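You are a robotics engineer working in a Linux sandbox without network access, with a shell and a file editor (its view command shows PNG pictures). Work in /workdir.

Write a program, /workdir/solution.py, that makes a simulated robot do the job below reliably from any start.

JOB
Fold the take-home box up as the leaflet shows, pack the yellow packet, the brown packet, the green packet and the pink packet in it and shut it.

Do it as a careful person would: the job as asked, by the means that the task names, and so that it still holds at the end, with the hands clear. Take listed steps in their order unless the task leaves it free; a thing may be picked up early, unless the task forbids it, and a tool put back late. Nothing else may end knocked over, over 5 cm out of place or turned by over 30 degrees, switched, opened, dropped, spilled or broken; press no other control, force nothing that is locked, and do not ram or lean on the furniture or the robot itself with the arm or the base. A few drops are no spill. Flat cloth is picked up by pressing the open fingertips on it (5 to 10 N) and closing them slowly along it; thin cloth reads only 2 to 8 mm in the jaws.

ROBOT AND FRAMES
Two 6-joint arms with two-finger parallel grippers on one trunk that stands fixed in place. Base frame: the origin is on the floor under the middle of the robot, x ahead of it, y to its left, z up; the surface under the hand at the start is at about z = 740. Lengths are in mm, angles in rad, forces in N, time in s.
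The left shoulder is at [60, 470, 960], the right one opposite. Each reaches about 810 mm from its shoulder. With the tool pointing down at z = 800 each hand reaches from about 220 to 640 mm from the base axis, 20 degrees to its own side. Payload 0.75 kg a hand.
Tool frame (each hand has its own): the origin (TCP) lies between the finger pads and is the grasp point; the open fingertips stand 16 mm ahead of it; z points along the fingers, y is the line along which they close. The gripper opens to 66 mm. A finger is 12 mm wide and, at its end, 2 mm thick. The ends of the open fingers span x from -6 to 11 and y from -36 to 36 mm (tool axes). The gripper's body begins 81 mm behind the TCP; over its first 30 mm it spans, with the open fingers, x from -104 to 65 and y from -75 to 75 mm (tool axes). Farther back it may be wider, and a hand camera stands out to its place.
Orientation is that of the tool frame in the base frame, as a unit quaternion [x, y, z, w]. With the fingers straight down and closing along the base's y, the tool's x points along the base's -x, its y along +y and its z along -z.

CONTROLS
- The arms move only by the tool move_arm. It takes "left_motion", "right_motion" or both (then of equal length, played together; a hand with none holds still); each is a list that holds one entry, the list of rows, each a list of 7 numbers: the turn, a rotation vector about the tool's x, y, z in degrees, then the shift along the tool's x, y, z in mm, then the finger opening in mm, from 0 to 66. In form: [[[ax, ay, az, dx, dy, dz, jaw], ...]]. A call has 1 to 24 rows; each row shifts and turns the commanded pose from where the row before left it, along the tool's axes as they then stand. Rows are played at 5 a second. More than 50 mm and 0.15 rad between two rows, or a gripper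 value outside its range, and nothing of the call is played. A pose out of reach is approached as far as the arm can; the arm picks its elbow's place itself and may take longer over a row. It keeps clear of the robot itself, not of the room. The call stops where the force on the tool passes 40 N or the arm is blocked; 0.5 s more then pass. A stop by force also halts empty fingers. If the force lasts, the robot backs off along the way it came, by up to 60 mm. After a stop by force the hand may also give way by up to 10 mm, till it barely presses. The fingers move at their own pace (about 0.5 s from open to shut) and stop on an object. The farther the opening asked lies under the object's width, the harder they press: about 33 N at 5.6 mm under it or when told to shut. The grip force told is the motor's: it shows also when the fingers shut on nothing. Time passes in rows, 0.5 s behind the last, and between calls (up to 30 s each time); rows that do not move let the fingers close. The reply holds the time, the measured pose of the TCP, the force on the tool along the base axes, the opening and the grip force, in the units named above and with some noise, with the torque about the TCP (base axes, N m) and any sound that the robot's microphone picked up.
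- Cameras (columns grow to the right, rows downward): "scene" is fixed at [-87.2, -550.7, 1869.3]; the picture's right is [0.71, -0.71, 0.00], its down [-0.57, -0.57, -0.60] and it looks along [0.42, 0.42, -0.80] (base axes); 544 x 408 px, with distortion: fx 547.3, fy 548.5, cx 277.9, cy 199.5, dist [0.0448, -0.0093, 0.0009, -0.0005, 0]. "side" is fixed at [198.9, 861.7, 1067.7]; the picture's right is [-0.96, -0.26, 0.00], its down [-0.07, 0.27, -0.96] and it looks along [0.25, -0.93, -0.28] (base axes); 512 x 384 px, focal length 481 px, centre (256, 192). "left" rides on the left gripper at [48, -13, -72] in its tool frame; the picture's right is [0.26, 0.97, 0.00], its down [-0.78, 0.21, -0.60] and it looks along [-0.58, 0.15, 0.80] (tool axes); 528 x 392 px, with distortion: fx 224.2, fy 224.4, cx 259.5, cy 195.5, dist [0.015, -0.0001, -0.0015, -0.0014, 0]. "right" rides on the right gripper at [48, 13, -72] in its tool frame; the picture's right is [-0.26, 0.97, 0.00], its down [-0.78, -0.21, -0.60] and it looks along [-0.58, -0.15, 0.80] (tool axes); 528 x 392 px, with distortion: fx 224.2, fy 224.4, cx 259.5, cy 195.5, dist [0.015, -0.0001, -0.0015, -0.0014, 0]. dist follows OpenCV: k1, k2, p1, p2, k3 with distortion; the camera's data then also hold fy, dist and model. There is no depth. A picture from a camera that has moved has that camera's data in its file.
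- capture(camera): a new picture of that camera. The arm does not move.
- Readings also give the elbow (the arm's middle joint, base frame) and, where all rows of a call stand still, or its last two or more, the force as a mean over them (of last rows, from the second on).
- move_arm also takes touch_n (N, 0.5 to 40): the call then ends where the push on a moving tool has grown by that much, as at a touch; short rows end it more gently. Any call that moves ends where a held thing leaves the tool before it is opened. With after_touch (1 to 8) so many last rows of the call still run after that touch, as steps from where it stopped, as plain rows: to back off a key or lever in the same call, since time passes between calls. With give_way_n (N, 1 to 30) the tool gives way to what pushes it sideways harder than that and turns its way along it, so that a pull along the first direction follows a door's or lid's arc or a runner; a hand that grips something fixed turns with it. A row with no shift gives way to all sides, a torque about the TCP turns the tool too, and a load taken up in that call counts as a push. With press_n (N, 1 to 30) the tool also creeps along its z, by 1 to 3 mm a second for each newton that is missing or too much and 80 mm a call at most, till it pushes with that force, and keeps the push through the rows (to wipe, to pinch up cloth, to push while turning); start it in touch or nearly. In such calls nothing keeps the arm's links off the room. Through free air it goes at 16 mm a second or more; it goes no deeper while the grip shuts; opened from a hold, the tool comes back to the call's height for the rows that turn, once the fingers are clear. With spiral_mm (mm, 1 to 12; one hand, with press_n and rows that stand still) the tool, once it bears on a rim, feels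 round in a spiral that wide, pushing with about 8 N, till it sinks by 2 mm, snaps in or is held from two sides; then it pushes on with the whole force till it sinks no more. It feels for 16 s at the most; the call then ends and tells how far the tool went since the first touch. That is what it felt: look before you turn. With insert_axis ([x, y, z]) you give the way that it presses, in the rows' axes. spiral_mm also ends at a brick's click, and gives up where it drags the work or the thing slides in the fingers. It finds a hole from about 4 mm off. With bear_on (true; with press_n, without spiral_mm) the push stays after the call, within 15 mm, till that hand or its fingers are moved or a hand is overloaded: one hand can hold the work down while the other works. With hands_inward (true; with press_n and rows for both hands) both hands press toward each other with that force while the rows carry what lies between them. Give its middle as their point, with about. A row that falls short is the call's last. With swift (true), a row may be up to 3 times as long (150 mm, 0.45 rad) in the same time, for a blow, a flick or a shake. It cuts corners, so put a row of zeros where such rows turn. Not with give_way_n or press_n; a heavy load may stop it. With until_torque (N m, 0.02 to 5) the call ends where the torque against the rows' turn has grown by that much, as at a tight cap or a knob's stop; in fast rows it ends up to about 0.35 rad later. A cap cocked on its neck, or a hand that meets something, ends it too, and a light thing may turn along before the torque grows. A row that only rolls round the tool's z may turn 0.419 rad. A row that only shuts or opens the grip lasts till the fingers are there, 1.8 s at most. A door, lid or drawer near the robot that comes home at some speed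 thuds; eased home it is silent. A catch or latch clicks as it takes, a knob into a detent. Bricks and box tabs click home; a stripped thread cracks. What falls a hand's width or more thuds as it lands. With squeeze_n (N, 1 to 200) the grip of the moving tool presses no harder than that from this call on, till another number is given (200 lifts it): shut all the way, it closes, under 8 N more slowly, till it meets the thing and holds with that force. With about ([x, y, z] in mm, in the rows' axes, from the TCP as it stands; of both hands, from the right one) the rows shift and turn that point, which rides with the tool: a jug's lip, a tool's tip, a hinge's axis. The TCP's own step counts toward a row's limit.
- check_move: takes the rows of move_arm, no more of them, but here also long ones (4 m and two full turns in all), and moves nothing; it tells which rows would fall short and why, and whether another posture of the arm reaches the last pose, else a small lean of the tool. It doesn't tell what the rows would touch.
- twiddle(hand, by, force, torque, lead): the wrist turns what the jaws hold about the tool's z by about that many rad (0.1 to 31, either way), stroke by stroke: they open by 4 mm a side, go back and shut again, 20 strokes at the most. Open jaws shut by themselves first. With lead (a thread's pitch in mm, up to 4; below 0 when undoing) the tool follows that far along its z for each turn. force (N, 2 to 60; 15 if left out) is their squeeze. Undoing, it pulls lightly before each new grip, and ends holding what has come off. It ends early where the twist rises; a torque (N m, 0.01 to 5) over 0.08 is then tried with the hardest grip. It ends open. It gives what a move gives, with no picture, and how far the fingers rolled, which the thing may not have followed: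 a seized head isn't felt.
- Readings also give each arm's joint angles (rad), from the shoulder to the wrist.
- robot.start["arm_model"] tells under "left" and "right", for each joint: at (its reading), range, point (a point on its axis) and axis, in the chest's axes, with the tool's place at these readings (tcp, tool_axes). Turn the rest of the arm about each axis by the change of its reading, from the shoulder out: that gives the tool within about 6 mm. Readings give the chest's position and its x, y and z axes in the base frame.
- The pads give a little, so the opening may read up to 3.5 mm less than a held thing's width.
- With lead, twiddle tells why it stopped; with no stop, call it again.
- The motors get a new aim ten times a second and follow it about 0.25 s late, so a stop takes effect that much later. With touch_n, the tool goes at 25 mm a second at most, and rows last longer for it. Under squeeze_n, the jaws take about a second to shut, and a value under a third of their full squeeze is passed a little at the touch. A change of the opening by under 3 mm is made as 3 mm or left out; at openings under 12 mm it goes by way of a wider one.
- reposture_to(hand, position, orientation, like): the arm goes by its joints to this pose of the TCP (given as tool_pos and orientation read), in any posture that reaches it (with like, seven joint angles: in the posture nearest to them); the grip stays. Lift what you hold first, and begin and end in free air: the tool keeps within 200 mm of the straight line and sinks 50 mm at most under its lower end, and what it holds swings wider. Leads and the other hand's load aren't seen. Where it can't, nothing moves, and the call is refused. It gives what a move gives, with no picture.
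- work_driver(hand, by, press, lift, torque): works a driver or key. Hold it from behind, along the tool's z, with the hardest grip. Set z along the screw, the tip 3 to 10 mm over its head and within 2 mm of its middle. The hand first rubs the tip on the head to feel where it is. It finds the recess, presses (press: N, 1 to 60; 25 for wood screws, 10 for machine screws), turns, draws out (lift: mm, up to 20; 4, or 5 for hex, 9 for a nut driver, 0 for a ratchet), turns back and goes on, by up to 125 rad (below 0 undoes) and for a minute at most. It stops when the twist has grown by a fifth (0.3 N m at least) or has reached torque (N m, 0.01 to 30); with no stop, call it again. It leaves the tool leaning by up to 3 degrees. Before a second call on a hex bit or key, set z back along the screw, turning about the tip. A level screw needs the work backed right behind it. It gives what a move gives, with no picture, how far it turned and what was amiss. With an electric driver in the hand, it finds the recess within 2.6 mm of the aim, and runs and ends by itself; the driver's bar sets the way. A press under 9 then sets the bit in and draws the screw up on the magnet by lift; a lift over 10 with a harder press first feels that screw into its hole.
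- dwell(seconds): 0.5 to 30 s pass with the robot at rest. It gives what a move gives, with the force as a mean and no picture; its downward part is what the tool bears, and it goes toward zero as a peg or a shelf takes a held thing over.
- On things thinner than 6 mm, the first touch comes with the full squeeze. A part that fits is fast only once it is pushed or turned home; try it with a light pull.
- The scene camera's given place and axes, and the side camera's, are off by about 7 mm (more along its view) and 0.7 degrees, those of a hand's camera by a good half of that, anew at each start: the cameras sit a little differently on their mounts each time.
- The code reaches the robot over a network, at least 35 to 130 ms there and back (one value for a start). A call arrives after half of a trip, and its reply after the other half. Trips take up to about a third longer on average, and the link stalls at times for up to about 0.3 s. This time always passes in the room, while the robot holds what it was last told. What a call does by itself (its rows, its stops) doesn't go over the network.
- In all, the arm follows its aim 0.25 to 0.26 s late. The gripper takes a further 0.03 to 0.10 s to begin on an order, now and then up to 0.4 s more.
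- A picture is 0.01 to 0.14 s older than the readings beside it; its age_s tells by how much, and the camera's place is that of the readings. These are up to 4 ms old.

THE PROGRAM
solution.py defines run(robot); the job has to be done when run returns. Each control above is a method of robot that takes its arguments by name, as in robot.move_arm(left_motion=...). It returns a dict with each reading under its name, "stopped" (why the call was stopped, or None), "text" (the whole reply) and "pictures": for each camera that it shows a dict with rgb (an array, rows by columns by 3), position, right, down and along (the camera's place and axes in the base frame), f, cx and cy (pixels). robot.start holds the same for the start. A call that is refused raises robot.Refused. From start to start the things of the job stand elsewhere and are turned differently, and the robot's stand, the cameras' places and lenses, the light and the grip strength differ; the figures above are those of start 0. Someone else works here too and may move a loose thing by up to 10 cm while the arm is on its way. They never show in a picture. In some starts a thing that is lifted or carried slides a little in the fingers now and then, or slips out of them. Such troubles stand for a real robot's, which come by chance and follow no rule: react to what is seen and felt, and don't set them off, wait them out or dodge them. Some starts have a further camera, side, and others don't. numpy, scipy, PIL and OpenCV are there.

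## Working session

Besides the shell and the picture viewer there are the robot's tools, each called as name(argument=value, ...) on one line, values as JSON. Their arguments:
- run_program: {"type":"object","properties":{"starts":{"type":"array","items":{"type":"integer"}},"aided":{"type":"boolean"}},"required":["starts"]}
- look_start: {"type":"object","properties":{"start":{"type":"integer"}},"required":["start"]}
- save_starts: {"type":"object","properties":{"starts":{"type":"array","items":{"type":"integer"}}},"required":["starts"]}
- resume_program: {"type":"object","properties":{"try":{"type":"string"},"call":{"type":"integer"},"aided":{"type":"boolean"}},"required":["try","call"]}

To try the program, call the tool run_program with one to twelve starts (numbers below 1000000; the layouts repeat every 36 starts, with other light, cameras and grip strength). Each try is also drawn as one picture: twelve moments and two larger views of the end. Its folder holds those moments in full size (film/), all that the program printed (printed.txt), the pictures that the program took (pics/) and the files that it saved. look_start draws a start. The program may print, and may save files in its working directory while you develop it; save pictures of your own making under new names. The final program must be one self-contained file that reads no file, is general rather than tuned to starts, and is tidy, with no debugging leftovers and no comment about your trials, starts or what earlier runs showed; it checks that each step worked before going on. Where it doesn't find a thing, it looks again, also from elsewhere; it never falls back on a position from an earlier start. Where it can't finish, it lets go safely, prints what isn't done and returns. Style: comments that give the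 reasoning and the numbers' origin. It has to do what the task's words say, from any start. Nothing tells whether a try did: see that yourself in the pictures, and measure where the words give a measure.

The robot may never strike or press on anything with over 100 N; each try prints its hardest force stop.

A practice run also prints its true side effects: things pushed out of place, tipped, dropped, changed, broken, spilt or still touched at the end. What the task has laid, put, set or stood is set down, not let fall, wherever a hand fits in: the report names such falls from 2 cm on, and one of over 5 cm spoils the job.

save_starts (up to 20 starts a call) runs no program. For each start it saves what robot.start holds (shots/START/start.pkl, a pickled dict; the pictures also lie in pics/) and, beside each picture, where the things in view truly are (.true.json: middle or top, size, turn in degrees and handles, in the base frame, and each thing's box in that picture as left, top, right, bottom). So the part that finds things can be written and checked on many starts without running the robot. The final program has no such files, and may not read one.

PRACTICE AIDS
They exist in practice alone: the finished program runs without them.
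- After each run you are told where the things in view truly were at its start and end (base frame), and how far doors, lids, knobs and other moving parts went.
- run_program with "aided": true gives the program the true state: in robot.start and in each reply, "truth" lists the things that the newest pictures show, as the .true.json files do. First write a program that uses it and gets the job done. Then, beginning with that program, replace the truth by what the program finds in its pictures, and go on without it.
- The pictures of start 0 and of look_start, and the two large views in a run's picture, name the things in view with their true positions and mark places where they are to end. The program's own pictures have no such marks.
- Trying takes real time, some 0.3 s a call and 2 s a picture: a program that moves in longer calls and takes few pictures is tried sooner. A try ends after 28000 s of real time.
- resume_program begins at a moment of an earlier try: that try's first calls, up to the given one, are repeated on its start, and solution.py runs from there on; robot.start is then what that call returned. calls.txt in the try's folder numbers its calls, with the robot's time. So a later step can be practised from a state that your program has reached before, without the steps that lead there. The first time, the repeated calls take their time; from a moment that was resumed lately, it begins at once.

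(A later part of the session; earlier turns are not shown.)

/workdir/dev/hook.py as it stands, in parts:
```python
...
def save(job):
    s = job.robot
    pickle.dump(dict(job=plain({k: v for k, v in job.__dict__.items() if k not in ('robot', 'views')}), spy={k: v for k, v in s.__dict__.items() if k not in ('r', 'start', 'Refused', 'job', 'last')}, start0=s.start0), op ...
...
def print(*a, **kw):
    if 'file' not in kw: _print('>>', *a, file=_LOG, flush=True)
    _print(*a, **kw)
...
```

```bash
cd /workdir && python3 lg.py 068_start14 14 92 | cut -c1-170 | grep -vE 'PACKET .* (yellow|green|pink)'
```

```text
  PACKET 14 brown [379 -219 99] 0.90 err[11 7 1] z12 tilt0
  SURVEY [361.6 73.0 -25.2] [6.6 5.0 0.4] table [209 -322] leaflet [616 178 -10] {'yellow': '[284 -216 96]', 'brown': '[379 -219 99]', 'green': '[607 -232 81]', 'pink': '
STEP call 14 t18 move the brown packet aside 
15 t25 stand_by:1351 R[-20 -132 171]d[0 -1 -2]F[-1 -2 0]w66   
16 t29 travel:1455 R[132 -247 127]d[-1 0 -1]F[-3 -6 0]w66   
  PACKET 17 brown [379 -219 99] 0.88 err[11 7 1] z12 tilt0
18 t30 travel:1455 R[140 -256 60]d[0 1 1]F[-1 1 2]w66   
  PACKET 19 brown [325 -203 101] 0.51 err[10 6 1] z12 tilt0
20 t32 pick:1488 R[138 -256 62]d[-2 1 -1]F[0 -1 -3]w66   
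21 t38 travel:1455 R[117 -282 128]d[-2 3 2]F[2 3 -1]w66   
22 t38 travel:1455    
  PACKET 23 brown [323 -202 101] 0.67 err[8 7 1] z12 tilt0
24 t40 travel:1455 R[97 -286 58]d[1 -1 -1]F[-1 -3 1]w66   
  PACKET 25 brown [323 -202 101] 0.67 err[8 7 1] z12 tilt0
26 t46 travel:1455 R[70 -248 38]d[2 -2 -1]F[-1 -4 1]w57   
27 t47 pick:1501 R[68 -245 11]d[0 1 2]F[1 -2 5]w57   
28 t51 pick:1503 R[68 -246 8]d[-1 0 -1]F[1 -1 4]w32   
     !! 29 stopped in row 3 (right hand): the held thing left the tool; the commanded pose is now the measured one ['stopped in ro
29 t52 bring:1511 R[68 -246 49]d[0 0 1]F[-1 -1 -4]w20   P[-33 8 -37]/0/2
>> Trouble when trying to move the brown packet aside: stopped in row 3 (right hand): the held thing left the tool; the commanded pose is now the measured one
30 t53 withdraw:2252 R[69 -245 49]d[1 1 0]F[1 3 0]w0   
31 t54 withdraw:2252 R[65 -246 49]d[-3 0 0]F[0 0 0]w0   
32 t56 withdraw:2254 R[72 -231 99]d[-2 0 3]F[0 -1 -3]w0   
33 t57 withdraw:2255 R[73 -231 113]d[-2 0 3]F[0 0 -2]w0   
34 t62 stand_by:1351    
35 t63 stand_by:1351    
  LOOK 38 q=0.84 [362.1 72.2 -25.2] err[7.1 4.2 0.4] 
  PACKET 38 brown [319 -208 91] 0.78 err[9 3 0] z12 tilt0
STEP call 38 t63 move the yellow packet aside 
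39 t67 travel:1455 R[50 -323 122]d[-1 1 -1]F[1 3 -1]w66   
41 t69 travel:1455 R[66 -316 60]d[0 2 1]F[0 -3 1]w66   
43 t70 travel:1455 R[64 -318 40]d[0 1 1]F[1 0 2]w54   
44 t72 pick:1501 R[65 -313 16]d[2 5 7]F[-2 -6 20]w54   
45 t77 pick:1503 R[64 -313 13]d[1 5 4]F[-1 0 11]w30   
46 t78 bring:1511 R[63 -319 48]d[0 -1 0]F[-1 0 -3]w30   P[-17 -9 -0]/0/0
47 t79 travel:1455 R[33 -349 49]d[0 -2 1]F[1 4 -3]w30   P[-16 -9 -1]/14/0
49 t80 set_down:1525 R[33 -348 39]d[0 -1 -1]F[-2 -3 2]w30   P[-16 -9 -1]/14/0
50 t82 set_down:1526 R[32 -347 11]d[-1 0 1]F[-1 -1 5]w30   P[-17 -10 2]/6/0
  SLIP 50 [-0.01 2.32 0.25] [0.46] Grasp(lean=10, skew=0, tilt=14, offset=24)
51 t84 let_go:1538 R[31 -347 10]d[-1 0 0]F[0 1 0]w37   P[-16 -11 2]/0/0
52 t86 let_go:1540 R[33 -347 80]d[1 0 0]F[-1 0 -3]w37   
STEP call 52 t86 move the brown packet aside 
53 t87 pick:1488 R[33 -346 109]d[0 2 -1]F[0 0 -4]w37   
54 t92 travel:1455 R[72 -262 126]d[-3 -7 -2]F[-1 -4 0]w62   
55 t94 travel:1455 R[74 -255 127]d[0 0 -1]F[-1 -4 0]w66   
  PACKET 56 brown [318 -199 93] 0.82 err[9 7 1] z15 tilt45
57 t95 travel:1455 R[75 -263 59]d[-1 1 0]F[1 1 2]w66   
  PACKET 58 brown [318 -201 93] 0.74 err[9 5 1] z15 tilt45
59 t96 travel:1455 R[78 -266 39]d[2 0 0]F[0 2 2]w54   
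60 t98 pick:1501 R[77 -268 10]d[1 -1 1]F[0 1 2]w54   
61 t101 pick:1503 R[76 -268 9]d[-1 -2 0]F[0 0 4]w29   
62 t102 bring:1511 R[75 -267 49]d[-2 0 1]F[0 0 -2]w30   P[-4 8 6]/45/0
     !! 63 stopped in row 2 (right hand): the held thing left the tool; the commanded pose is now the measured one ['stopped in ro
63 t104 travel:1455 R[87 -274 50]d[-37 23 2]F[0 0 0]w10   P[11 23 -35]/98/-8
>> Trouble when trying to move the brown packet aside: stopped in row 2 (right hand): the held thing left the tool; the commanded pose is now the measured one
64 t105 withdraw:2252 R[86 -274 50]d[-1 0 0]F[0 -1 0]w0   
65 t106 withdraw:2252    
66 t108 withdraw:2254 R[79 -269 100]d[-3 -1 1]F[0 0 -2]w0   
67 t108 withdraw:2255 R[80 -270 110]d[-2 -2 0]F[-1 0 -3]w0   
68 t114 stand_by:1351    
69 t116 stand_by:1351    
  LOOK 72 q=0.84 [361.9 72.2 -25.2] err[6.9 4.2 0.4] 
  PACKET 72 brown [310 -204 94] 0.44 err[10 3 0] z15 tilt98
STEP call 72 t116 move the brown packet aside 
73 t122 travel:1455 R[81 -257 137]d[10 -2 9]F[0 0 1]w66   
74 t123 travel:1455 R[72 -254 129]d[1 1 1]F[0 0 1]w66   
  PACKET 75 brown [310 -194 94] 0.34 err[10 13 -0] z15 tilt98
76 t125 travel:1455 R[66 -263 61]d[0 0 2]F[0 1 2]w66   
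  PACKET 77 brown [308 -206 93] 0.43 err[8 1 -1] z15 tilt98
78 t126 travel:1455 R[71 -274 38]d[1 0 -1]F[0 1 2]w54   
79 t127 pick:1501 R[69 -274 9]d[0 1 0]F[0 0 2]w54   
80 t131 pick:1503 R[69 -275 7]d[0 -1 -2]F[0 -1 2]w25   
81 t132 bring:1511 R[69 -273 49]d[-1 1 1]F[-1 -1 -3]w24   P[0 8 7]/96/0
82 t134 travel:1455 R[125 -297 49]d[0 1 1]F[1 3 -2]w24   P[7 9 7]/96/1
84 t136 set_down:1525 R[122 -299 40]d[-2 -1 0]F[1 0 2]w24   P[6 9 6]/96/0
85 t137 set_down:1526 R[125 -298 9]d[1 -1 -1]F[0 0 2]w24   P[7 9 6]/95/0
  SLIP 85 [7.53 -7.17 -3.56] [0.48] Grasp(lean=10, skew=0, tilt=0, offset=0)
86 t139 let_go:1538 R[125 -298 8]d[1 -1 -2]F[0 0 2]w31   P[7 10 7]/98/0
87 t140 let_go:1540 R[125 -297 79]d[0 0 -1]F[0 -1 -2]w31   
STEP call 87 t140 slide the blank into reach 
88 t142 stand_by:1348 R[125 -297 109]d[0 1 -1]F[0 0 -2]w31   
89 t147 stand_by:1351 R[176 -287 196]d[-14 -3 -26]F[3 4 0]w58   
90 t149 stand_by:1351    
91 t151 watch:1360 L[-1 112 129]d[-1 -2 -5]F[-5 0 -1]w66   
```

```bash
cd /workdir && cat src/8_plan.py && sed -n 1,75p src/6_things.py && ls runs/068_start14/pics | head -40
```

```text
# ---------------------------------------------------------------------------- planning grasps

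GRASP_OPENING = 54.0
GRASP_HEIGHT = 9.0                  # under the packet's middle: from its shoulders it would pop out
# The hand behind the fingers, from the robot's description and its pictures: for the finger
# rail, the camera and the bulky camera mount, the middle and half sizes in the tool's axes,
# counted from the fingertips.
HAND_BLOCKS = np.array([[(0, 0, -110), (24, 75, 14)], [(48, 0, -92), (17, 29, 18)],
                        [(-64, 0, -138), (44, 23, 23)]])
HAND_CORNERS = (HAND_BLOCKS[:, None, 0] + HAND_BLOCKS[:, None, 1] * np.array(
    [(x, y, z) for x in (-1, 1) for y in (-1, 1) for z in (-1, 1)])).reshape(-1, 3)


def hand_gap(aim, points):
    """About how far the hand stays from the nearest of the points (in the room)."""
    local = (points - aim.tip) @ aim.axes
    x, out, up = local[:, 0], abs(local[:, 1]) - aim.jaw / 2, -local[:, 2]
    fingers = np.max([-up, up - 97, -6 - 0.4 * up - x, x - 5 - 0.25 * up, -out, out - 1.5 - 0.42 * up], axis=0)
    blocks = (abs(local[:, None] - HAND_BLOCKS[:, 0]) - HAND_BLOCKS[:, 1]).max(-1)
    table = (HAND_CORNERS @ aim.axes.T + aim.tip)[:, 2].min() - TABLE
    return min(fingers.min(initial=table), blocks.min(initial=table))


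def packet_surface(pose):
    return Place(*pose).world([(x, y, z) for x in range(-68, 69, 8) for y, z in
                               ((-15, 10), (-14, 20), (-7, 24), (7, 24), (14, 20), (15, 10))])


def box_rims(box):
    turns, shifts = box.frames()
    points = np.einsum('mij,mj->mi', turns[MARK_PANEL], MARK_AT) + shifts[MARK_PANEL]
    return points[points[:, 2] > TABLE + 8]


# How a packet is taken: the hand's lean along it, the jaws' skew to it and their tilt about it
# (shutting turns the packet square), and how far from its middle, towards the hand.
Grasp = namedtuple('Grasp', 'lean skew tilt offset')
GRASPS = sorted((Grasp(*each) for each in itertools.product(
    (10, 20, 30, 38, 45), (0, -12, 12, -24, 24, -34, 34), (0, -14, 14), (0, 24))),
    key=lambda g: g.lean / 4 + abs(g.skew) + 2 * abs(g.tilt) + 1.5 * g.offset)


def grasp_aim(pose, end, grasp, jaw, floor=0.0):
    """The aim (in the room) at a packet, with the hand leaning to the one or the other end."""
    place = Place(*pose[:2], pose[2] + end)
    return Aim(place.world(vec(grasp.offset, 0, floor + GRASP_HEIGHT)),
               place.axes @ turn(U, grasp.tilt) @ leaning(grasp.lean, grasp.skew), jaw)


def descent_gap(aim, obstacles):
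    near = obstacles[np.linalg.norm(obstacles - aim.tip, axis=1) < 280]
    return min(hand_gap(aim._replace(tip=aim.tip + UP * h), near) for h in (0, 15, 40, 80))


def roll(arm, aim):
    """About how far the wrist is turned from the middle of its range."""
    return wrap(heading(aim.axes[:, 1]) - 90 - heading(aim.tip - arm.pivot[0]))


def can_reach(arm, aim):
    """Whether the arm gets to the aim with some play left in its joints."""
    wrist = aim.tip - 216 * aim.axes[:, 2]
    if norm((wrist - arm.pivot[0])[:2]) > 600:      # beyond this the shoulder is at its stop
        return False
    joints, miss = arm.posture(aim)
    return miss < 1 and joints[4] > 0.12 and abs(joints[5]) < 2.95


def ways_to_take(arm, pose, obstacles, plain=False, opening=GRASP_OPENING):
    """For each lean the plainest grasp that leaves room for the fingers; roomy ones come first."""
    best = {}
    for grasp, end in itertools.product(GRASPS, (0, 180)):
        have = best.get(grasp.lean, (-1.0,))[0]
        if have >= 8 or plain and (grasp.offset or grasp.tilt or abs(grasp.skew) > 24 or grasp.lean > 38):
            continue
        aim = grasp_aim(pose, end, grasp, opening + abs(grasp.skew) / 3)
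        gap = min(descent_gap(aim, obstacles), 8)
        if (gap >= 8 or gap > have + 2) and can_reach(arm, aim):
            best[grasp.lean] = gap, grasp, aim
    if not best and not plain and opening > 42:     # hemmed in: with less play, then
        return ways_to_take(arm, pose, obstacles, opening=42)
    return [way[1:] for way in sorted(best.values(), key=lambda way: (-(way[0] // 4), GRASPS.index(way[1])))]


def way_to_put(arm, grasp, take, pose, obstacles, floor=0.0):
    """The aim at which a packet that was taken so is set down with the least turning, or None."""
    aims = [grasp_aim(pose, end, grasp._replace(skew=0, tilt=0), 37.0, floor) for end in (0, 180)]
    for aim in sorted(aims, key=lambda aim: abs(roll(arm, aim) - roll(arm, take))):
        # In the box a finger may brush a wall, which gives way.
        if descent_gap(aim, obstacles) > (-4 if floor else 1) and can_reach(arm, aim):
            return aim
    return None


class Plan:
    """The free room on the table, as a map of distances from what is in the way."""
    CELL = 4.0
    CORNER = vec(150, -520)

    def __init__(self, shapes):
        free = np.ones((200, 200), np.uint8)
        for shape in shapes:
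            cells = (np.asarray(shape)[:, :2] - self.CORNER) / self.CELL
            cv2.fillConvexPoly(free, cv2.convexHull(np.int32(np.round(cells))), 0)
        self.distance = np.minimum(cv2.distanceTransform(free, cv2.DIST_L2, 5), 999) * self.CELL

    def room(self, poses, half=58.0):
        """For packets at these poses, the gap between so much of their length and anything else."""
        poses = np.atleast_2d(poses)
        yaw = np.radians(poses[:, 2])
        spine = poses[:, None, :2] + np.linspace(-half, half, 7)[:, None] * np.c_[np.cos(yaw), np.sin(yaw)][:, None]
        return sample(self.distance, (spine - self.CORNER) / self.CELL).min(1) - 17


def rectangle(place, u0, u1, v0, v1):
    return place.world([(u, v, 0) for u in (u0, u1) for v in (v0, v1)])


def work_space(*poses):
    """What has to be free of packets: the blank's way through these poses, and room for the
    hands at the last one."""
    way = [Box(*(a + (b - a) * t)).outlines() for a, b in zip(poses, poses[1:]) for t in np.linspace(0, 1, 6)]
    swept = [np.vstack(pair) for a, b in zip(way, way[1:]) for pair in zip(a, b)]
    return swept + [rectangle(Place(*poses[-1]), *room)
                    for room in ((-158, 158, -135, 340), (-90, 110, -165, 0), (-25, 25, -200, 0))]


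def halfway(pose, goal):
    """Where the left hand leaves a blank that it has fetched into the right one's reach: hardly
    turned, and with its middle (at v = 68) in line with the goal."""
    return vec(goal[0] + 68 * np.sin(np.radians(pose[2])), min(pose[1], goal[1] + 70), pose[2])


def parking_places(shapes, movers, others, table, leaflet, shoulder):
    """Poses in which the first of the packets to be moved lies on the table, out of the way, and
    leaves places for the later ones. The handiest come first."""
    near, end = table
    off_table = Plan([rectangle(ROOM, 0, near + 2, -600, 600), rectangle(ROOM, 0, 1000, -600, end + 2)])
    fixed = Plan(shapes + [rectangle(Place(*leaflet), -10, 400, -LEAFLET_HALF - 10, LEAFLET_HALF + 10)])
    poses = np.array(list(itertools.product(range(220, 720, 8), range(-430, 100, 6), range(0, 180, 15))), float)
    # Each gap should be roomy, and has to be above nothing. A crimped end may overhang.
    gaps = np.array([fixed.room(poses), off_table.room(poses, 36), off_table.room(poses) + 22])
    # The hand reaches farther where it can lean back along the packet.
    out = poses[:, :2] - shoulder[:2]
    spare = 560 + 115 * np.cos(np.radians(heading(out.T) - poses[:, 2])) ** 2 - np.linalg.norm(out, axis=1)
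    fit = (gaps > 0).all(0) & (spare > 0)
    poses = poses[fit]
    plain_cost = (np.maximum([[12], [12], [34]] - gaps, 0).sum(0) + 0.1 * np.maximum(40 - spare, 0))[fit]

    def options(source, lying, count):
        packets = Plan([packet_points(pose) for pose in lying])
        their_fingers = Plan([rectangle(Place(*pose), -14, 14, -30, 30) for pose in lying])
        gaps = np.array([packets.room(poses) - 3, packets.room(poses, 12) - 15, their_fingers.room(poses)])
        cost = plain_cost + np.maximum(12 - gaps, 0).sum(0) + 0.01 * np.linalg.norm((poses - source)[:, :2], axis=1)
        cost[(gaps <= 0).any(0)] = np.inf
        for _ in range(count):      # the best ones that differ clearly
            if not np.isfinite(cost).any():
                return
            yield cost.min(), (pose := poses[cost.argmin()])
            cost[np.linalg.norm((poses - pose)[:, :2], axis=1) + abs(wrap(poses[:, 2] - pose[2], 180)) < 32] = np.inf

    plans = [(0.0, [])]
    for k, source in enumerate(movers):
        plans = sorted(((cost + more, placed + [pose]) for cost, placed in plans
                        for more, pose in options(source, placed + movers[k + 1:] + others, 8 if k else 50)),
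                       key=lambda plan: plan[0])[:50]
    return [vec(*pose) for pose in dict.fromkeys(tuple(placed[0]) for _, placed in plans)]


# -------------------------------------------------------------- packets, table and the leaflet

COLOURS = ['yellow', 'brown', 'green', 'pink']      # in the order that the job names them
# A packet is 136 x 30 x 24 mm: a rounded body whose ends are crimped flat.
PACKET = np.array([(a * x, b * y, c * z) for x, y, z in ((50, 15, 6), (50, 9, 12), (68, 15, 1))
                   for a in (-1, 1) for b in (-1, 1) for c in (-1, 1)], float)
PACKET_MIDDLE = 12.0
LEAFLET_HALF, LEAFLET_SLANT = 210.0, vec(np.sin(0.63), 0, np.cos(0.63))     # A3, leaning back


def kinds(view):
    """What each pixel shows, by its tone. Wood and card lie on the line green = 0.14 warm."""
    warm, green, light = view.tone.transpose(2, 0, 1)
    red = 0.14 * warm - green
    plain = abs(red) < 0.06
    return {'yellow': (warm > 0.75) & (red < -0.04),
            'brown': (red > 0.06) & (red < 0.23) & (light < -0.4) & (warm > 0.12),
            'green': (red < -0.15) & (warm < 0.6),
            'pink': red > 0.25,
            'wood': plain & (warm > 0.18) & (warm < 0.65) & (light > -0.8),
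            'paper': plain & (warm < 0.13) & (light > -0.7)}


def packet_votes(view, colour):
    """1 where the packet shows, -1 where it surely isn't, 0 where something may be hiding it."""
    kind = kinds(view)
    others = np.any([kind[c] for c in COLOURS if c != colour], axis=0)
    glare = view.tone[..., LIGHT] > 0.15
    # The flat top may mirror a lamp, so what the packet's colour encloses speaks for it too.
    patches = cv2.morphologyEx(kind[colour].astype(np.uint8), cv2.MORPH_OPEN, np.ones((3, 3)))
    enclosed = np.zeros_like(patches)
    for contour in cv2.findContours(patches, cv2.RETR_EXTERNAL, cv2.CHAIN_APPROX_SIMPLE)[0]:
        cv2.fillConvexPoly(enclosed, cv2.convexHull(contour), 1)
    rest = np.select([others, enclosed > 0, glare], [-0.3, 0.4, -0.3], -1) * view.clear
    return np.where(kind[colour], 1, rest).astype(np.float32)


class Outline:
    """Sums votes over the outline of a convex thing in a view, to a fraction of a pixel."""

    def __init__(self, view, votes):
        self.view, self.sums = view, np.cumsum(votes, axis=1)

    def __call__(self, points):
        """The sum of the votes and the outline's area."""
        if ((points - self.view.position) @ self.view.axes[:, 2]).min() < 5:
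            return 0.0, 1.0
        a = cv2.convexHull(self.view.pixels(points).astype(np.float32))[:, 0]
        b = np.roll(a, -1, axis=0)
        low, high = a[:, 1].min(), a[:, 1].max()
        rows = (low + (np.arange(64) + 0.5) / 64 * (high - low))[:, None]
        crosses = (a[:, 1] < rows) != (b[:, 1] < rows)
        columns = a[:, 0] + (rows - a[:, 1]) * (b - a)[:, 0] / np.where(crosses, (b - a)[:, 1], 1)
        ends = np.array([np.where(crosses, columns, 1e9).min(1), np.where(crosses, columns, -1e9).max(1)])
        at = np.dstack([np.clip(ends - 0.5, 0, self.sums.shape[1] - 1), [rows[:, 0]] * 2])
        left, right = sample(self.sums, at)
        return (right - left).mean() * (high - low), (ends[1] - ends[0]).mean() * (high - low)


def climb(score, start, steps):
    """The nearby parameters with the best score. A slight pull keeps in place what isn't seen."""
    simplex = np.vstack([np.zeros(len(start)), np.eye(len(start))])
    return start + steps * minimize(lambda x: 0.001 * x @ x - score(start + x * steps), simplex[0],
                                    method='Nelder-Mead',
                                    options={'initial_simplex': simplex, 'xatol': 0.03, 'fatol': 1e-3}).x


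def fit_outline(shape, start, steps, outlines):
    """The parameters with which shape() covers most votes, and the share covered in each view."""
    areas = np.array([outline(shape(start))[1] for outline in outlines])
    weights = np.sqrt(areas) / np.sqrt(areas).sum()     # a view counts by how finely it shows it

    def shares(x):
000_left.json
000_left.png
000_right.json
000_right.png
000_scene.json
000_scene.png
000_side.json
000_side.png
002_scene.json
002_scene.png
003_left.json
003_left.png
004_right.json
004_right.png
007_left.json
007_left.png
008_right.json
008_right.png
010_left.json
010_left.png
011_right.json
011_right.png
014_left.json
014_left.png
015_right.json
015_right.png
016_scene.json
016_scene.png
020_right.json
020_right.png
023_right.json
023_right.png
028_right.json
028_right.png
030_right.json
030_right.png
045_left.json
045_left.png
046_right.json
046_right.png
```

```bash
cd /workdir && cat mont.py | head -20; ls runs/068_start14/pics/*_right.png | head -22 | xargs -n1 basename | tr '\n' ' '; python3 - <<'E'
from PIL import Image
import glob
fs=sorted(glob.glob('/workdir/runs/068_start14/pics/*_right.png'))
pick=[fs[i] for i in (7,8,11,12,13,16)]
print(pick)
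W=Image.new('RGB',(528*3,392*2))
for i,f in enumerate(pick): W.paste(Image.open(f),(528*(i%3),392*(i//3)))
W.save('/workdir/v/m.png')
E
```

```text
import sys
from PIL import Image, ImageDraw
import os
def mont(files,out,cols=3,scale=1.0,rot=True):
    ims=[]
    for f in files:
        im=Image.open(f).convert('RGB')
        if rot and (f.endswith('_left.png') or f.endswith('_right.png')): im=im.rotate(180)
        if scale!=1: im=im.resize((int(im.width*scale),int(im.height*scale)),Image.LANCZOS)
        ImageDraw.Draw(im).text((3,3),os.path.basename(f),fill=(255,0,0))
        ims.append(im)
    w=max(i.width for i in ims);h=max(i.height for i in ims)
    cols=min(cols,len(ims))
    W=Image.new('RGB',(w*cols,h*((len(ims)+cols-1)//cols)))
    for k,i in enumerate(ims): W.paste(i,(w*(k%cols),h*(k//cols)))
    W.save(out)
if __name__=='__main__':
    mont(sys.argv[3:],'v/m.png',int(sys.argv[1]),float(sys.argv[2]))
000_right.png 004_right.png 008_right.png 011_right.png 015_right.png 020_right.png 023_right.png 028_right.png 030_right.png 046_right.png 049_right.png 052_right.png 059_right.png 069_right.png 071_right.png 087_right.png 092_right.png 094_right.png 101_right.png 113_right.png 129_right.png 133_right.png ['/workdir/runs/068_start14/pics/028_right.png', '/workdir/runs/068_start14/pics/030_right.png', '/workdir/runs/068_start14/pics/052_right.png', '/workdir/runs/068_start14/pics/059_right.png', '/workdir/runs/068_start14/pics/069_right.png', '/workdir/runs/068_start14/pics/092_right.png']
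```

View /workdir/v/m.png

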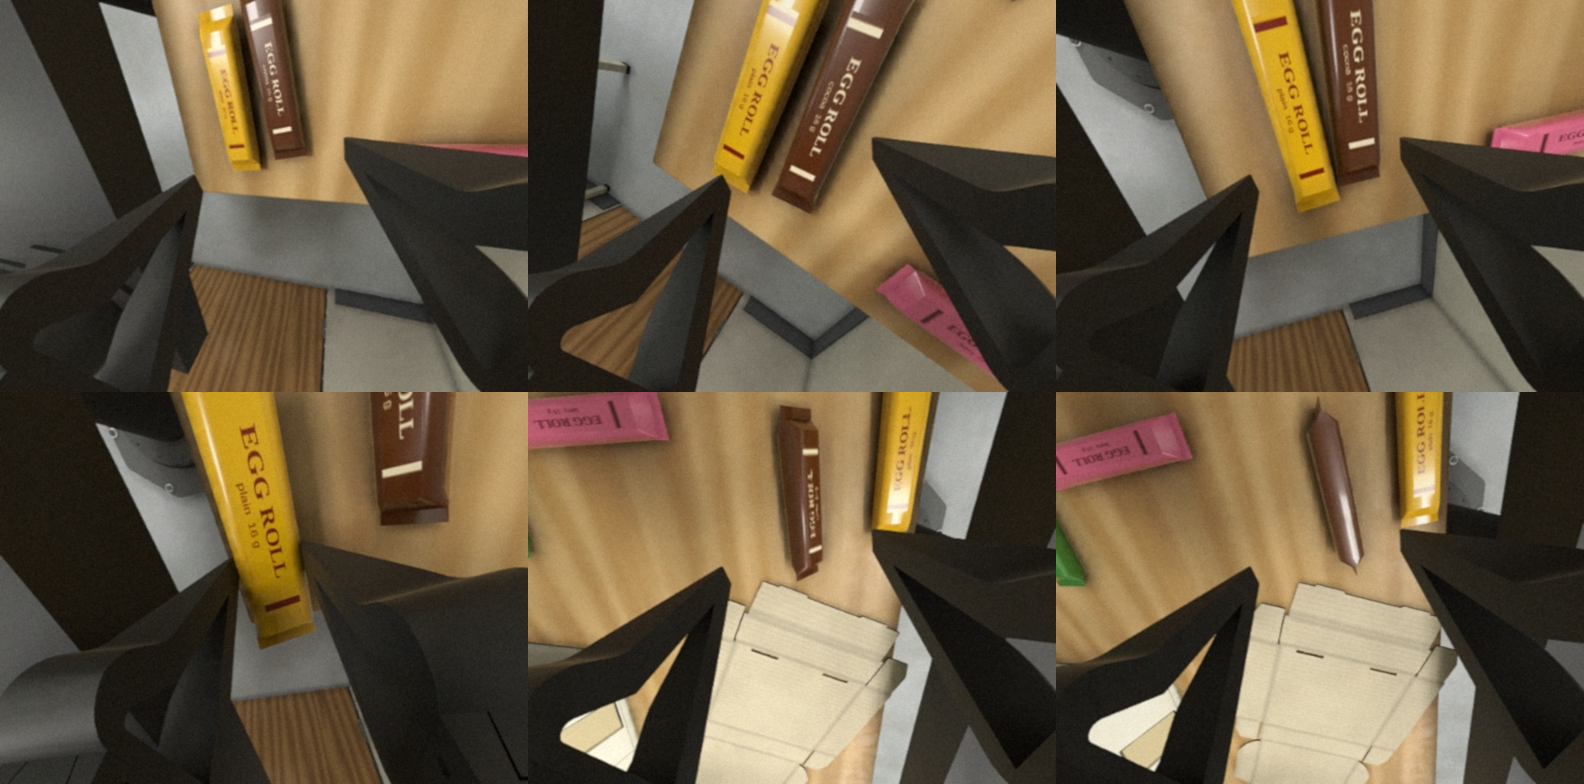

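```bash
cd /workdir && cat src/9b_fold.py
```

```text
# ------------------------------------------------------------------------------------- folding
# A crease springs back to about 0.57 of the farthest that it was bent, once that was held for
# some seconds; so each is bent well past its place.

SET = 0.57
# For each short flap: the angles at which it may rest, and how hard it resists at its edge (N).
# The lid's flap has to stay short of square: springing against the front wall, it holds the lid.
Flap = namedtuple('Flap', 'low best high resistance')
FLAPS = {'far side': Flap(83, 89, 96, 6.0), 'near side': Flap(83, 89, 96, 6.0),
         'far wing': Flap(84, 89, 100, 6.0), 'near wing': Flap(84, 89, 100, 6.0),
         'flap': Flap(48, 57, 67, 6.0)}
Hinge = namedtuple('Hinge', 'point out length')


class Folder(Bench):
    def __init__(self, robot):
        super().__init__(robot)
        self.farthest = {}
        self.locked = False

    def reached(self, arm, hinge):
        """The angle of a flap that the outer finger is pushing, from where that finger is."""
        axes = self.box.axes.T @ arm.pose()[1]
        tip = self.tip(arm) + finger(axes, hinge.out, arm.width) - hinge.point
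        return heading([tip @ hinge.out, tip[2]]) + np.degrees(MID / np.hypot(tip @ hinge.out, tip[2]))

    def prise(self, arm, holder, hinge, axes, press, lift, top):
        """Lift a flap off the table. No finger fits under it, so the inner face of one presses on
        its edge, towards the crease, and takes it up by friction; slowly at first, or it slips."""
        point, out, length = hinge
        offset = finger(axes, out, OPEN, corner=True)
        start = point + out * length - UP * MID - offset
        self.rise(arm, 70)
        self.fly({arm: Aim(start + out * 8 + UP * 70, axes, OPEN)})
        self.go(arm, start + out * 8 + UP * 10, step=25, learn=True)
        self.go(arm, Aim(start + out * 8, push=-UP * 6), step=5)
        felt = UP * np.clip(self.tip(arm)[2] - start[2], -4, 4)      # where the table is

        def at(angle, force):
            along, ahead = arc(out, UP, angle)
            return Aim(point + along * length - ahead * MID - offset + felt,
                       push=ahead * force - along * np.interp(angle, [8, 18], [14, press]))

        down = -UP * (1.5 if out[0] < 0 else 4)     # sliding away from the robot, a finger digs in by itself
        arm.lifting = True
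        self.go(arm, Aim(start + out * 7 + felt, push=down), Aim(start + felt, push=down - out * 6), step=3, still=0)
        self.play({arm: self.path(arm, *[Aim(start + felt, push=down - out * f) for f in (10, 15)]),
                   holder: self.braced(holder, out * 0.55 * press, 2)})
        arm.lifting = False
        shares = [0, 0.012, 0.024, 0.05, 0.07, 0.11, 0.14, 0.19, 0.24, 0.33, 0.43, 0.52, 0.62, 0.71, 0.81, 0.9]
        forces = lift * np.interp(shares, [0, 0.012, 0.024, 0.05, 0.24, 0.52], [-0.3, 0, 0, 0.2, 0.7, 1])
        self.go(arm, *[at(top * share, force) for share, force in zip(shares, forces)], still=0)
        for _ in range(4):
            tip = self.tip(arm) + offset - felt - point
            radius = np.hypot(tip @ out, tip[2])
            angle = heading([tip @ out, tip[2]]) + np.degrees(MID / length)
            if angle > top - 4 or radius < length - 10:         # there, or slipped off
                break
            lift += min(2, 0.15 * (top - angle))
            self.go(arm, at(top, lift), still=0)
        self.wait(1)
        self.play({arm: self.path(arm, self.box.local(arm.aim.tip) + out * 12, start + out * 10 + UP * 40),
                   holder: self.braced(holder, NONE)}, still=0)

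    def bend(self, arm, holder, hinge, axes, now, top, resistance):
        """Get a finger behind a lifted flap and push it over to `top`; returns how far it went."""
        point, out, length = hinge
        tilt = np.degrees(np.arcsin(-np.sign(axes[:, 1] @ out) * axes[2, 1])) + 4    # of the inner face
        face = arc(UP, out, tilt)[0]
        first = np.clip(now - 5, 12, 40) if now < 45 else now - 22

        def at(angle, extra=0.0):
            # First the flap's edge rides on the finger's face, then the fingertip on the flap.
            along, ahead = arc(out, UP, angle)
            steep = angle >= 90 - tilt
            lap = np.interp(angle, [50, 80], [min(length * np.sin(np.radians(first)) - 3, 12), 9])
            jaw = np.interp(angle, [40, 90], [OPEN, 16])
            if now < 45:
                force = resistance * length / (length - lap * steep) * np.clip((angle - first) / 18, 0, 1)
                inward = np.interp(angle, [30, 65], [8, 0])
            else:           # a crease that is already bent is soft up to where it was
                force, inward = resistance * np.clip((angle - now) / (now / SET - now), 0, 1), 0
            tip = point + along * length - ahead * MID - (along if steep else face) * lap
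            return Aim(tip - finger(axes, out, jaw, angle < 50), axes, jaw, ahead * (force + extra) - along * inward)

        start = at(first)._replace(push=NONE)
        self.rise(arm, 70)
        self.fly({arm: start._replace(tip=start.tip + out * 9 + UP * 60)})
        self.go(arm, start.tip + out * 7, step=15, learn=True)
        self.play({arm: self.path(arm, start._replace(push=-out * 2 * (now < 45)), at(first), step=4),
                   holder: self.braced(holder, out * 5, 4)}, still=0)
        slowly = first + vec(2, 5, 9, 14, 20, 27, 34, 41)
        angles = np.r_[slowly, np.arange(slowly[-1] + 13, top - 26, 14), top - 22, top - 16]
        self.go(arm, *[at(angle) for angle in angles if angle <= top - 16])
        # The rest by feel, since the soft arm is either behind or ahead of its aim.
        aim, extra, angle = top - 16, 0.0, self.reached(arm, hinge)
        gain = 0.1
        for _ in range(9):
            lack = top - angle
            if lack < 2.5:
                break
            extra += min(5, gain * lack) * (aim >= top)
            aim = min(aim + 0.8 * lack, top)
            self.go(arm, at(aim, extra))
            angle = self.reached(arm, hinge)
            gain = min(0.8, gain * 2) if top - angle > 0.5 * lack else gain
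        self.wait(2)
        angle = self.reached(arm, hinge)
        offset = finger(axes, out, 16)
        back = [point + arc(out, UP, a)[0] * (length - 2) - offset for a in np.linspace(top, min(85, SET * top), 4)]
        self.play({arm: self.path(arm, *back, back[-1] + out * 8 + UP * 35), holder: self.braced(holder, NONE)},
                  still=0)
        return angle

    def unbend(self, arm, hinge, axes, now, rest):
        """Push a flap that stands too far in outwards. Coming back from q it rests at 1.37 q + 9."""
        point, out, length = hinge

        def at(angle):
            along, ahead = arc(out, UP, angle)
            return Aim(point + along * (length - 9) + ahead * MID - finger(axes, -out, 30), axes, 30,
                       -ahead * np.interp(now - angle, [0, 35], [0, 3]))

        start, last = at(max(now, 90) + 20), (rest - 9) / 1.37
        self.rise(arm, 70)
        self.fly({arm: start._replace(tip=start.tip + UP * 50)})
        self.go(arm, start, step=20, learn=True)
        self.go(arm, *[at(angle) for angle in np.linspace(now, last, 6)])
        self.wait(2)
        self.go(arm, at(now), start, still=0)

    def raise_flap(self, name):
        """Take a side, a wing or the lid's flap a stage nearer to its angle."""
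        left, right, flap, panel = self.left, self.right, FLAPS[name], PANELS[name]
        side = name.endswith('side')
        spot, over = ((5, -5), 20) if side else ((0, 200), 240)
        if not right.holding:
            self.rise(left, 75)
            self.fly({left: viewing(leaning(40, 90), 0, over + 30, 250)})
        if self.hold(right, *spot, leaning(35, -85) if side else leaning(36, -92), 20):
            self.look()
        now = self.box[name]
        # The push goes through the holding fingertips, or the box would turn about them; the
        # hands then pass each other by a finger's breadth.
        u, v = self.tip(right)[:2] + [0, 17 if now < 10 else 35]
        if name == 'flap':
            point, axes = vec(u, *panel.crease[1:]), across(-12, 15)
        else:
            s = panel.out[0]
            point, axes = vec(panel.crease[0], v, MID), turn(V, 7 * s) @ leaning(30 if s > 0 else 20, 90)
        hinge = Hinge(point, panel.out, panel.length)
        if now < 10:
            self.expect(name, 16, 0, 40)
            self.prise(left, right, hinge, axes, *((14, 5.5) if side else (15, 6.2)), 44)
        elif now < flap.low:
            self.expect(name, flap.best, 10, 115)
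            for ear in ('front ear', 'back ear') if side else ():
                ear = name.replace('side', ear)
                self.expect(ear, self.box[ear] or -38, -60, 110)    # the table bends it back
            top = flap.best / SET
            if now > 45:
                top = min(self.farthest.get(name, now / SET) + (flap.best - now) / SET, 168)
            self.farthest[name] = self.bend(left, right, hinge, axes, now, top, flap.resistance)
        else:
            self.expect(name, flap.best, 30, 125)
            self.unbend(left, hinge, axes, now, flap.best)
        self.watch(left, 40, over, 230, name)

    def fold_ear(self, name):
        """Pinch an ear from above and swing it in about its crease. Pushing wouldn't do, as the
        side that carries it is softer than it is."""
        front = 'front' in name
        arm, holder = (self.right, self.left) if front else (self.left, self.right)
        view = arm, 30, -112 if front else 112, 235, name
        if front and not holder.holding:
            self.stand_by(arm)
        if self.hold(holder, 0, *((45, leaning(33, 90)) if front else (-50, leaning(35, -90))), 12) or name in self.doubts:
            self.watch(*view)
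        side = PANELS[PANELS[name].parent]
        up, inward = arc(side.out, UP, 88)
        foot = vec(side.crease[0], *PANELS[name].crease[1:])

        def at(angle, sign):
            along, ahead = arc(PANELS[name].out, inward, angle)
            return Aim(foot + up * 27 + along * 36, np.c_[np.cross(sign * ahead, -up), sign * ahead, -up])

        # Of the two ways round for the jaws, take the one that keeps the wrist off its stops.
        # Even so it can't follow an ear that is bent far back: the shutting jaws bring that in.
        now = self.box[name]
        angles = np.linspace(max(now, -15), 150, 12)
        sign = min((1, -1), key=lambda s: abs(arm.posture(self.to_room(at(angles.mean(), s), arm.aim))[0][5]))
        start = at(angles[0], sign)._replace(tip=at((now + angles[0]) / 2, sign).tip)
        self.expect(name, 85, -60, 115)
        self.rise(arm, 80)
        self.fly({arm: start._replace(tip=start.tip + UP * 55, jaw=56 if angles[0] < 50 else 36)})
        self.go(arm, start, step=15, learn=True)
        self.go(arm, at(angles[0], sign)._replace(jaw=0), still=3)
        if arm.width > 0.5:
            self.go(arm, *[at(angle, sign) for angle in angles[1:]])
            self.wait(2.5)
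            self.go(arm, *[at(angle, sign) for angle in np.linspace(150, 98, 5)[1:]], still=0)
        self.grip(arm, 24)
        self.watch(*view)

    def front_edge(self):
        """From the front's lowest crease to the middle of its free edge."""
        edge = self.box.outlines()[NAMES.index('inner wall')][2:].mean(0)
        return self.box.local(edge) - PANELS['front wall'].crease

    def rolled(self):
        return self.box['wall top'] + self.box['inner wall']

    def fold_front(self):
        """Take the front a stage on: off the table, up, or over the ears and home."""
        left, right = self.left, self.right
        if not left.holding:
            self.stand_by(right)
        if self.hold(left, 0, 38, leaning(33, 90), 19 if self.box['front wall'] < 25 else 12):
            self.watch(right, 30, -90, 220, 'front wall')
        wall, rolled, edge = self.box['front wall'], self.rolled(), self.front_edge()
        hinge = Hinge(PANELS['front wall'].crease, -V, norm(edge))
        if edge[2] < 45 and rolled < 55 or wall < 15:
            self.expect('front wall', 2 if edge[2] < 8 else 45, 0, 75)
            self.expect('inner wall', 8, -3, 30)
            self.box['wall top'] = 8
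            if edge[2] < 8:     # pressed on its edge, the front curls at its two weak creases
                self.prise(right, left, Hinge(PANELS['wall top'].crease, -V, 46.6), across(8, 8), 9, 3.5, 52)
            else:
                self.raise_front(hinge)
            self.watch(right, 30, -90, 220, 'front wall')
            return
        # Let go, the wall springs back to about 50 degrees, unless its tabs are in their slots.
        standing, self.clicks = wall > 80, 0
        self.expect('front wall', 89, 25, 95)
        self.expect('inner wall', 90, 0, 100)
        self.box['wall top'] = 90
        if standing:
            self.fly({right: Aim(vec(0, -76, 70), across(0), 36)})
        else:
            self.roll_front(hinge, heading([-edge[1], edge[2]]), wall, rolled)
        self.lock_front()
        if self.clicks or standing:
            # A press on the wall's top seats the tabs fully.
            self.go(right, Aim(vec(0, -81, 62), across(0), 0), still=2)
            self.go(right, vec(0, -81, 48), Aim(vec(0, -81, 46), push=-UP * 18), step=5, still=2)
        self.watch(right, 30, -55, 220, 'front wall')
        self.locked = self.box['front wall'] > 80 and (self.clicks >= 2 or standing)

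    def raise_front(self, hinge):
        (point, out, length), axes = hinge, across(14, 15)
        offset, aims = finger(axes, out, OPEN), []
        for angle in range(10, 105, 12):
            (along, ahead), face = arc(out, UP, angle), arc(out, UP, max(angle, 72))[0]
            aims.append(Aim(point + along * length - ahead * MID - face * np.interp(angle, [10, 60], [11, 20]) - offset,
                            push=ahead * 3 - along * max(0, (60 - angle) / 12)))
        self.fly({self.right: Aim(point + out * (length + 9) + UP * 60 - offset, axes, OPEN)})
        self.go(self.right, point + out * (length + 7) + UP * 4 - offset, step=15, learn=True)
        self.go(self.right, *aims, still=8)
        self.go(self.right, aims[-1].tip + UP * 25 + out * 5, still=0)

    def roll_front(self, hinge, chord, wall, rolled):
        """Stand the front up against the ears and roll its upper part down behind them: the inner
        finger turns it over while the outer one keeps the wall upright."""
        arm, (point, out, length), axes = self.right, hinge, across(42)
        # The inner wall's angle from flat, the hand's lean, and the opening that keeps the outer
        # finger at the wall.
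        stages = [(90, 42, 43), (105, 42, 43), (120, 42, 43), (135, 42, 43), (150, 36, 46), (165, 28, 45),
                  (180, 20, 42), (195, 14, 39), (210, 8, 35), (225, 4, 31)]
        if rolled < 55:     # still straight enough for the inner finger to push it up near its edge
            jaw, side, radius, first = 43, V, length - 11, chord - 15
        else:               # it passes under the inner finger while the outer one pushes the wall
            jaw, side, radius, first, stages = OPEN, out, 35, wall - 25, stages[4:]
        aims = []
        for angle in np.linspace(first, 90, 6):
            along, ahead = arc(out, UP, angle)
            tip = point + along * radius - ahead * 3
            opening = np.clip((tip[2] - 6) * 1.5, 0, jaw) if side is V else jaw     # clear of the table
            aims.append(Aim(tip - finger(axes, side, opening), axes, opening,
                            ahead * (3 if side is V else 6) * (angle > first + 15)))
        self.fly({arm: aims[0]._replace(tip=vec(0, aims[0].tip[1] - 15, 105))})
        self.go(arm, aims[0].tip - V * 5, learn=True)
        self.go(arm, *aims[1:])
        aims = []
        for angle, lean, jaw in stages:
            along, ahead = arc(out, UP, angle)
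            crease = point + UP * 43.1 + out * MID + arc(out, UP, min(angle, 180))[0] * 6.7
            push = vec(0, np.interp(angle, [90, 120, 150, 180], [3, 3.5, 2, 0]), 8 * ahead[2])
            if rolled >= 55:    # only the outer finger has to push, until the inner one gets there
                push = V * 5 + UP * push[2] * np.clip((angle - 80 - min(rolled, 115)) / 30, 0, 1)
            aims.append(Aim(crease + along * 29 - ahead * 2.5 - finger(across(lean), V, jaw), across(lean), jaw, push))
        if rolled >= 55:        # the jaws are quicker than the arm, and mustn't shove the box
            self.go(arm, self.box.local(arm.aim.tip) + out * 4, aims[0], step=3)
        for part in filter(None, (aims[:-6], aims[-6:-3], aims[-3:])):
            self.slide(arm, *part)

    def lock_front(self):
        """Pinch the double wall at its foot, and slide the fingers down it till the tabs click."""
        arm, foot = self.right, vec(0, -82, 10)
        self.slide(arm, Aim(foot + V * 10, across(0), 36), step=4, still=2)
        for jaw in (26, 20, 14, 0):
            self.slide(arm, Aim(foot + V * (max(jaw, 10) / 2 - 6), jaw=jaw), still=2)
        # The tabs may stick on the base. Leaning the hand lifts the inner wall against the outer one.
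        for lean in (8, 12, 16):
            if arm.width < 11.5:    # two layers of card and the ears between them
                break
            for axes in (across(lean), across(0)):
                self.slide(arm, Aim(foot, axes), still=5)
        self.press(self.left, 6)
        self.slide(arm, Aim(foot), still=2, squeeze_n=12)
        for force in (8, 12, 16, 19, 22):
            if self.clicks >= 2 or not 5 < arm.width < 13:
                break
            self.slide(arm, Aim(foot - UP * 2, push=-UP * force))
        self.slide(arm, Aim(self.tip(arm)))
        self.slide(arm, Aim(self.tip(arm), jaw=28), still=2, squeeze_n=200)
        self.rise(arm, 62)

    def shift(self, goal):
        """Slide the tray by its front wall."""
        arm, grip = self.right, vec(0, -83, 30)
        self.rise(arm, 70)
        self.fly({arm: Aim(grip + UP * 40, across(0, 12), 30)})
        self.go(arm, grip, step=20, learn=True)
        self.grip(arm, 0)
        self.stand_by(self.left)
        self.box.pose = goal.copy()
        self.go(arm, Aim(grip, across(0, 12)), step=15, still=2)
        self.grip(arm, 26)
        self.watch(arm, 30, -20, 240)
```

```bash
cd /workdir && python3 lg.py 068_start22 244 310 | grep -v PACKET | grep -vE 'withdraw|stand_by' | cut -c1-200; echo ...; python3 lg.py 068_start22 396 406 | grep -v PACKET | cut -c1-200
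```

```text
  LOOK 244 q=0.77 [374.7 -0.2 0.6] err[0.7 3.8 0.6] wt=6(16)* iw=6(0)
STEP call 244 t388 fold the front wall 
245 t392 raise_front:1879 R[1 -153 71]d[1 -1 2]F[0 0 2]w66   
246 t394 raise_front:1880 R[0 -152 13]d[0 -1 0]F[-1 -2 1]w66   
247 t398 raise_front:1881 R[1 -49 80]d[1 2 1]F[-3 -6 2]w66 T[374 -3 0] nfe=87 fw=63 wt=58 iw=10 
248 t398 raise_front:1882 R[1 -57 98]d[1 -1 -5]F[-1 0 -3]w66  nfe=85 fw=30 wt=29 
249 t402 watch:1360 R[1 -139 113]d[1 1 -2]F[5 3 -2]w66   
  LOOK 251 q=0.73 [374.1 0.4 0.6] err[0.1 3.4 0.3] fw=36(30) wt=9(29)* iw=9(1)*
STEP call 251 t402 fold the front wall 
252 t404 press:1115 L[2 33 7]d[0 3 1]F[2 -1 15]w0   
253 t408 roll_front:1903 R[0 -186 105]d[0 0 0]F[4 2 -2]w43   
254 t409 roll_front:1904 R[0 -174 25]d[0 2 2]F[-4 -2 2]w43   
255 t411 roll_front:1905 R[-1 -106 65]d[-1 -1 0]F[-3 -4 1]w43  nfe=87 fw=65 wt=46 iw=5 
256 t412 roll_front:1917 R[-1 -82 58]d[-1 -2 1]F[-4 -6 10]w43  ffe=88 fw=77 wt=55 iw=9 
257 t414 roll_front:1917 R[0 -73 52]d[0 -1 12]F[-9 -6 22]w40  nfe=89 fw=82 wt=71 
258 t416 roll_front:1917 R[0 -70 45]d[0 5 20]F[-13 -8 28]w32  nfe=93 fs=88 ffe=96 fw=91 wt=79 iw=11 
     !! 259 stopped in row 5 (right hand): the force on the tool passed its limit at 40 N (the readings are from after the stop); 
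259 t417 lock_front:1922 L[3 34 7]d[0 4 2]F[-2 4 7]w0 R[-1 -67 45]d[-1 5 35]F[-1 1 8]w37  wt=82 
>> Trouble when trying to fold the front wall: stopped in row 5 (right hand): the force on the tool passed its limit at 40 N (the readings are from after the stop); the commanded pose is now the measu
  LOOK 270 q=0.75 [374.7 0.4 0.6] err[0.7 3.4 0.6] fw=52 wt=25(46)* iw=25(1)*
STEP call 270 t429 fold the front wall 
271 t434 hold:1106 L[-1 32 96]d[-1 -1 1]F[-4 3 1]w0   
272 t436 hold:1107 L[1 32 18]d[1 -2 0]F[-1 2 1]w0   
273 t437 hold:1108 L[0 34 7]d[0 0 2]F[2 -4 13]w0   
274 t439 watch:1360 R[-3 -139 117]d[-3 0 2]F[-3 -2 0]w66   
  LOOK 276 q=0.71 [375.1 1.6 0.7] err[1.1 4.6 0.4] wt=24(46)* iw=24(1)*
277 t444 roll_front:1903 R[0 -149 107]d[0 6 2]F[4 2 -3]w43   
278 t445 roll_front:1904 R[0 -142 49]d[0 3 1]F[-4 -3 3]w43   
279 t447 roll_front:1905 R[-2 -103 61]d[-2 2 3]F[-3 -4 3]w43  nfe=88 ffe=88 fw=69 wt=50 
280 t448 roll_front:1917 R[-1 -81 58]d[-1 0 1]F[-4 -6 7]w43  fw=81 wt=56 
281 t450 roll_front:1917 R[-1 -67 52]d[-1 5 12]F[-11 -9 20]w41  nfe=90 ffe=90 fw=91 wt=67 iw=4 
282 t452 roll_front:1917 R[0 -68 46]d[0 6 21]F[-16 -13 26]w34 T[375 -2 1] nfe=103 ffe=103 wt=82 iw=6 
     !! 283 stopped in row 4 (right hand): the force on the tool passed its limit at 40 N (the readings are from after the stop); 
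283 t453 lock_front:1922 L[2 34 7]d[2 2 1]F[-2 5 9]w0 R[4 -65 45]d[4 7 35]F[0 1 7]w38 T[377 -1 1] nfe=100 ffe=100 iw=8 
>> Trouble when trying to fold the front wall: stopped in row 4 (right hand): the force on the tool passed its limit at 40 N (the readings are from after the stop); the commanded pose is now the measu
  LOOK 294 q=0.58 [376.9 2.6 1.6] err[-0.1 3.6 0.3] fw=89(52)* wt=90(46)* iw=90(1)*
STEP call 294 t465 fold the front wall 
295 t471 hold:1106 L[-1 32 95]d[-1 -1 -1]F[-4 5 2]w0   
296 t472 hold:1107 L[0 31 20]d[0 -2 2]F[-3 3 2]w0   
297 t474 hold:1108 L[-1 32 8]d[-1 -2 2]F[2 -3 16]w0   
298 t476 watch:1360 R[-2 -139 120]d[-2 0 5]F[-3 -3 1]w63   
  LOOK 300 q=0.51 [377.8 3.6 1.8] err[0.8 4.6 0.5] fw=89(52)* wt=90(46)* iw=90(1)*
301 t483 watch:1360 R[1 -133 172]d[1 -1 -2]F[-1 -1 -3]w63   
  LOOK 303 q=0.71 [377.4 4.2 1.7] err[0.4 5.2 0.5] fw=66(52)* wt=11(46)* iw=11(1)*
304 t489 roll_front:1903 R[-1 -154 104]d[-1 3 -1]F[4 3 -3]w43   
305 t490 roll_front:1904 R[1 -147 54]d[1 -1 0]F[-2 -2 3]w43   
306 t492 roll_front:1905 R[-1 -103 65]d[-1 3 1]F[-2 -4 2]w43  fw=68 wt=50 
307 t494 roll_front:1917 R[-3 -78 60]d[-3 3 2]F[-5 -6 8]w42  nfe=89 ffe=89 fw=85 wt=52 
308 t496 roll_front:1917 R[-2 -72 37]d[-2 0 -2]F[-2 -3 4]w42  wt=90 iw=8 
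309 t498 roll_front:1917 R[-1 -72 29]d[-1 2 4]F[-4 -5 10]w32  ns=90 fs=90 fw=88 wt=98 iw=27 
310 t500 lock_front:1922 R[1 -67 17]d[1 5 7]F[-6 -8 7]w41  iw=29 
...
396 t633 bend:1730    
397 t635 bend:1734 L[-93 240 68]d[-3 -1 -2]F[1 -3 -3]w16  nwg=93 
398 t636 watch:1359 L[-94 240 73]d[-4 0 -2]F[0 1 -4]w16   
399 t638 watch:1360 L[-4 308 115]d[-4 -4 2]F[-2 1 1]w66   
  LOOK 401 q=0.70 [392.5 -76.2 -0.0] err[0.5 3.8 0.5] nwg=92
STEP call 401 t638 fold the flap up 
402 t642 prise:1657 L[2 305 76]d[-3 1 -2]F[4 -2 -1]w66   
403 t644 prise:1658 L[4 306 18]d[-1 2 0]F[0 -1 2]w66   
404 t645 prise:1659 L[2 308 8]d[-4 4 0]F[-11 8 25]w66 T[392 -81 -0]  
     !! 405 stopped in row 4 (left hand): the force on the tool passed its limit at 40 N (the readings are from after the stop); t
405 t647 prise:1669 L[4 304 8]d[-2 9 0]F[-3 0 5]w66 R[0 205 6]d[-2 -1 0]F[-3 -6 3]w0   
>> Trouble when trying to fold the flap up: stopped in row 4 (left hand): the force on the tool passed its limit at 40 N (the readings are from after the stop); the commanded pose is now the measured 
406 t648 withdraw:2248 L[4 305 8]d[0 0 0]F[0 0 0]w66 R[1 206 6]d[-1 -1 0]F[-6 -8 15]w0 T[392 -80 -0]  
```

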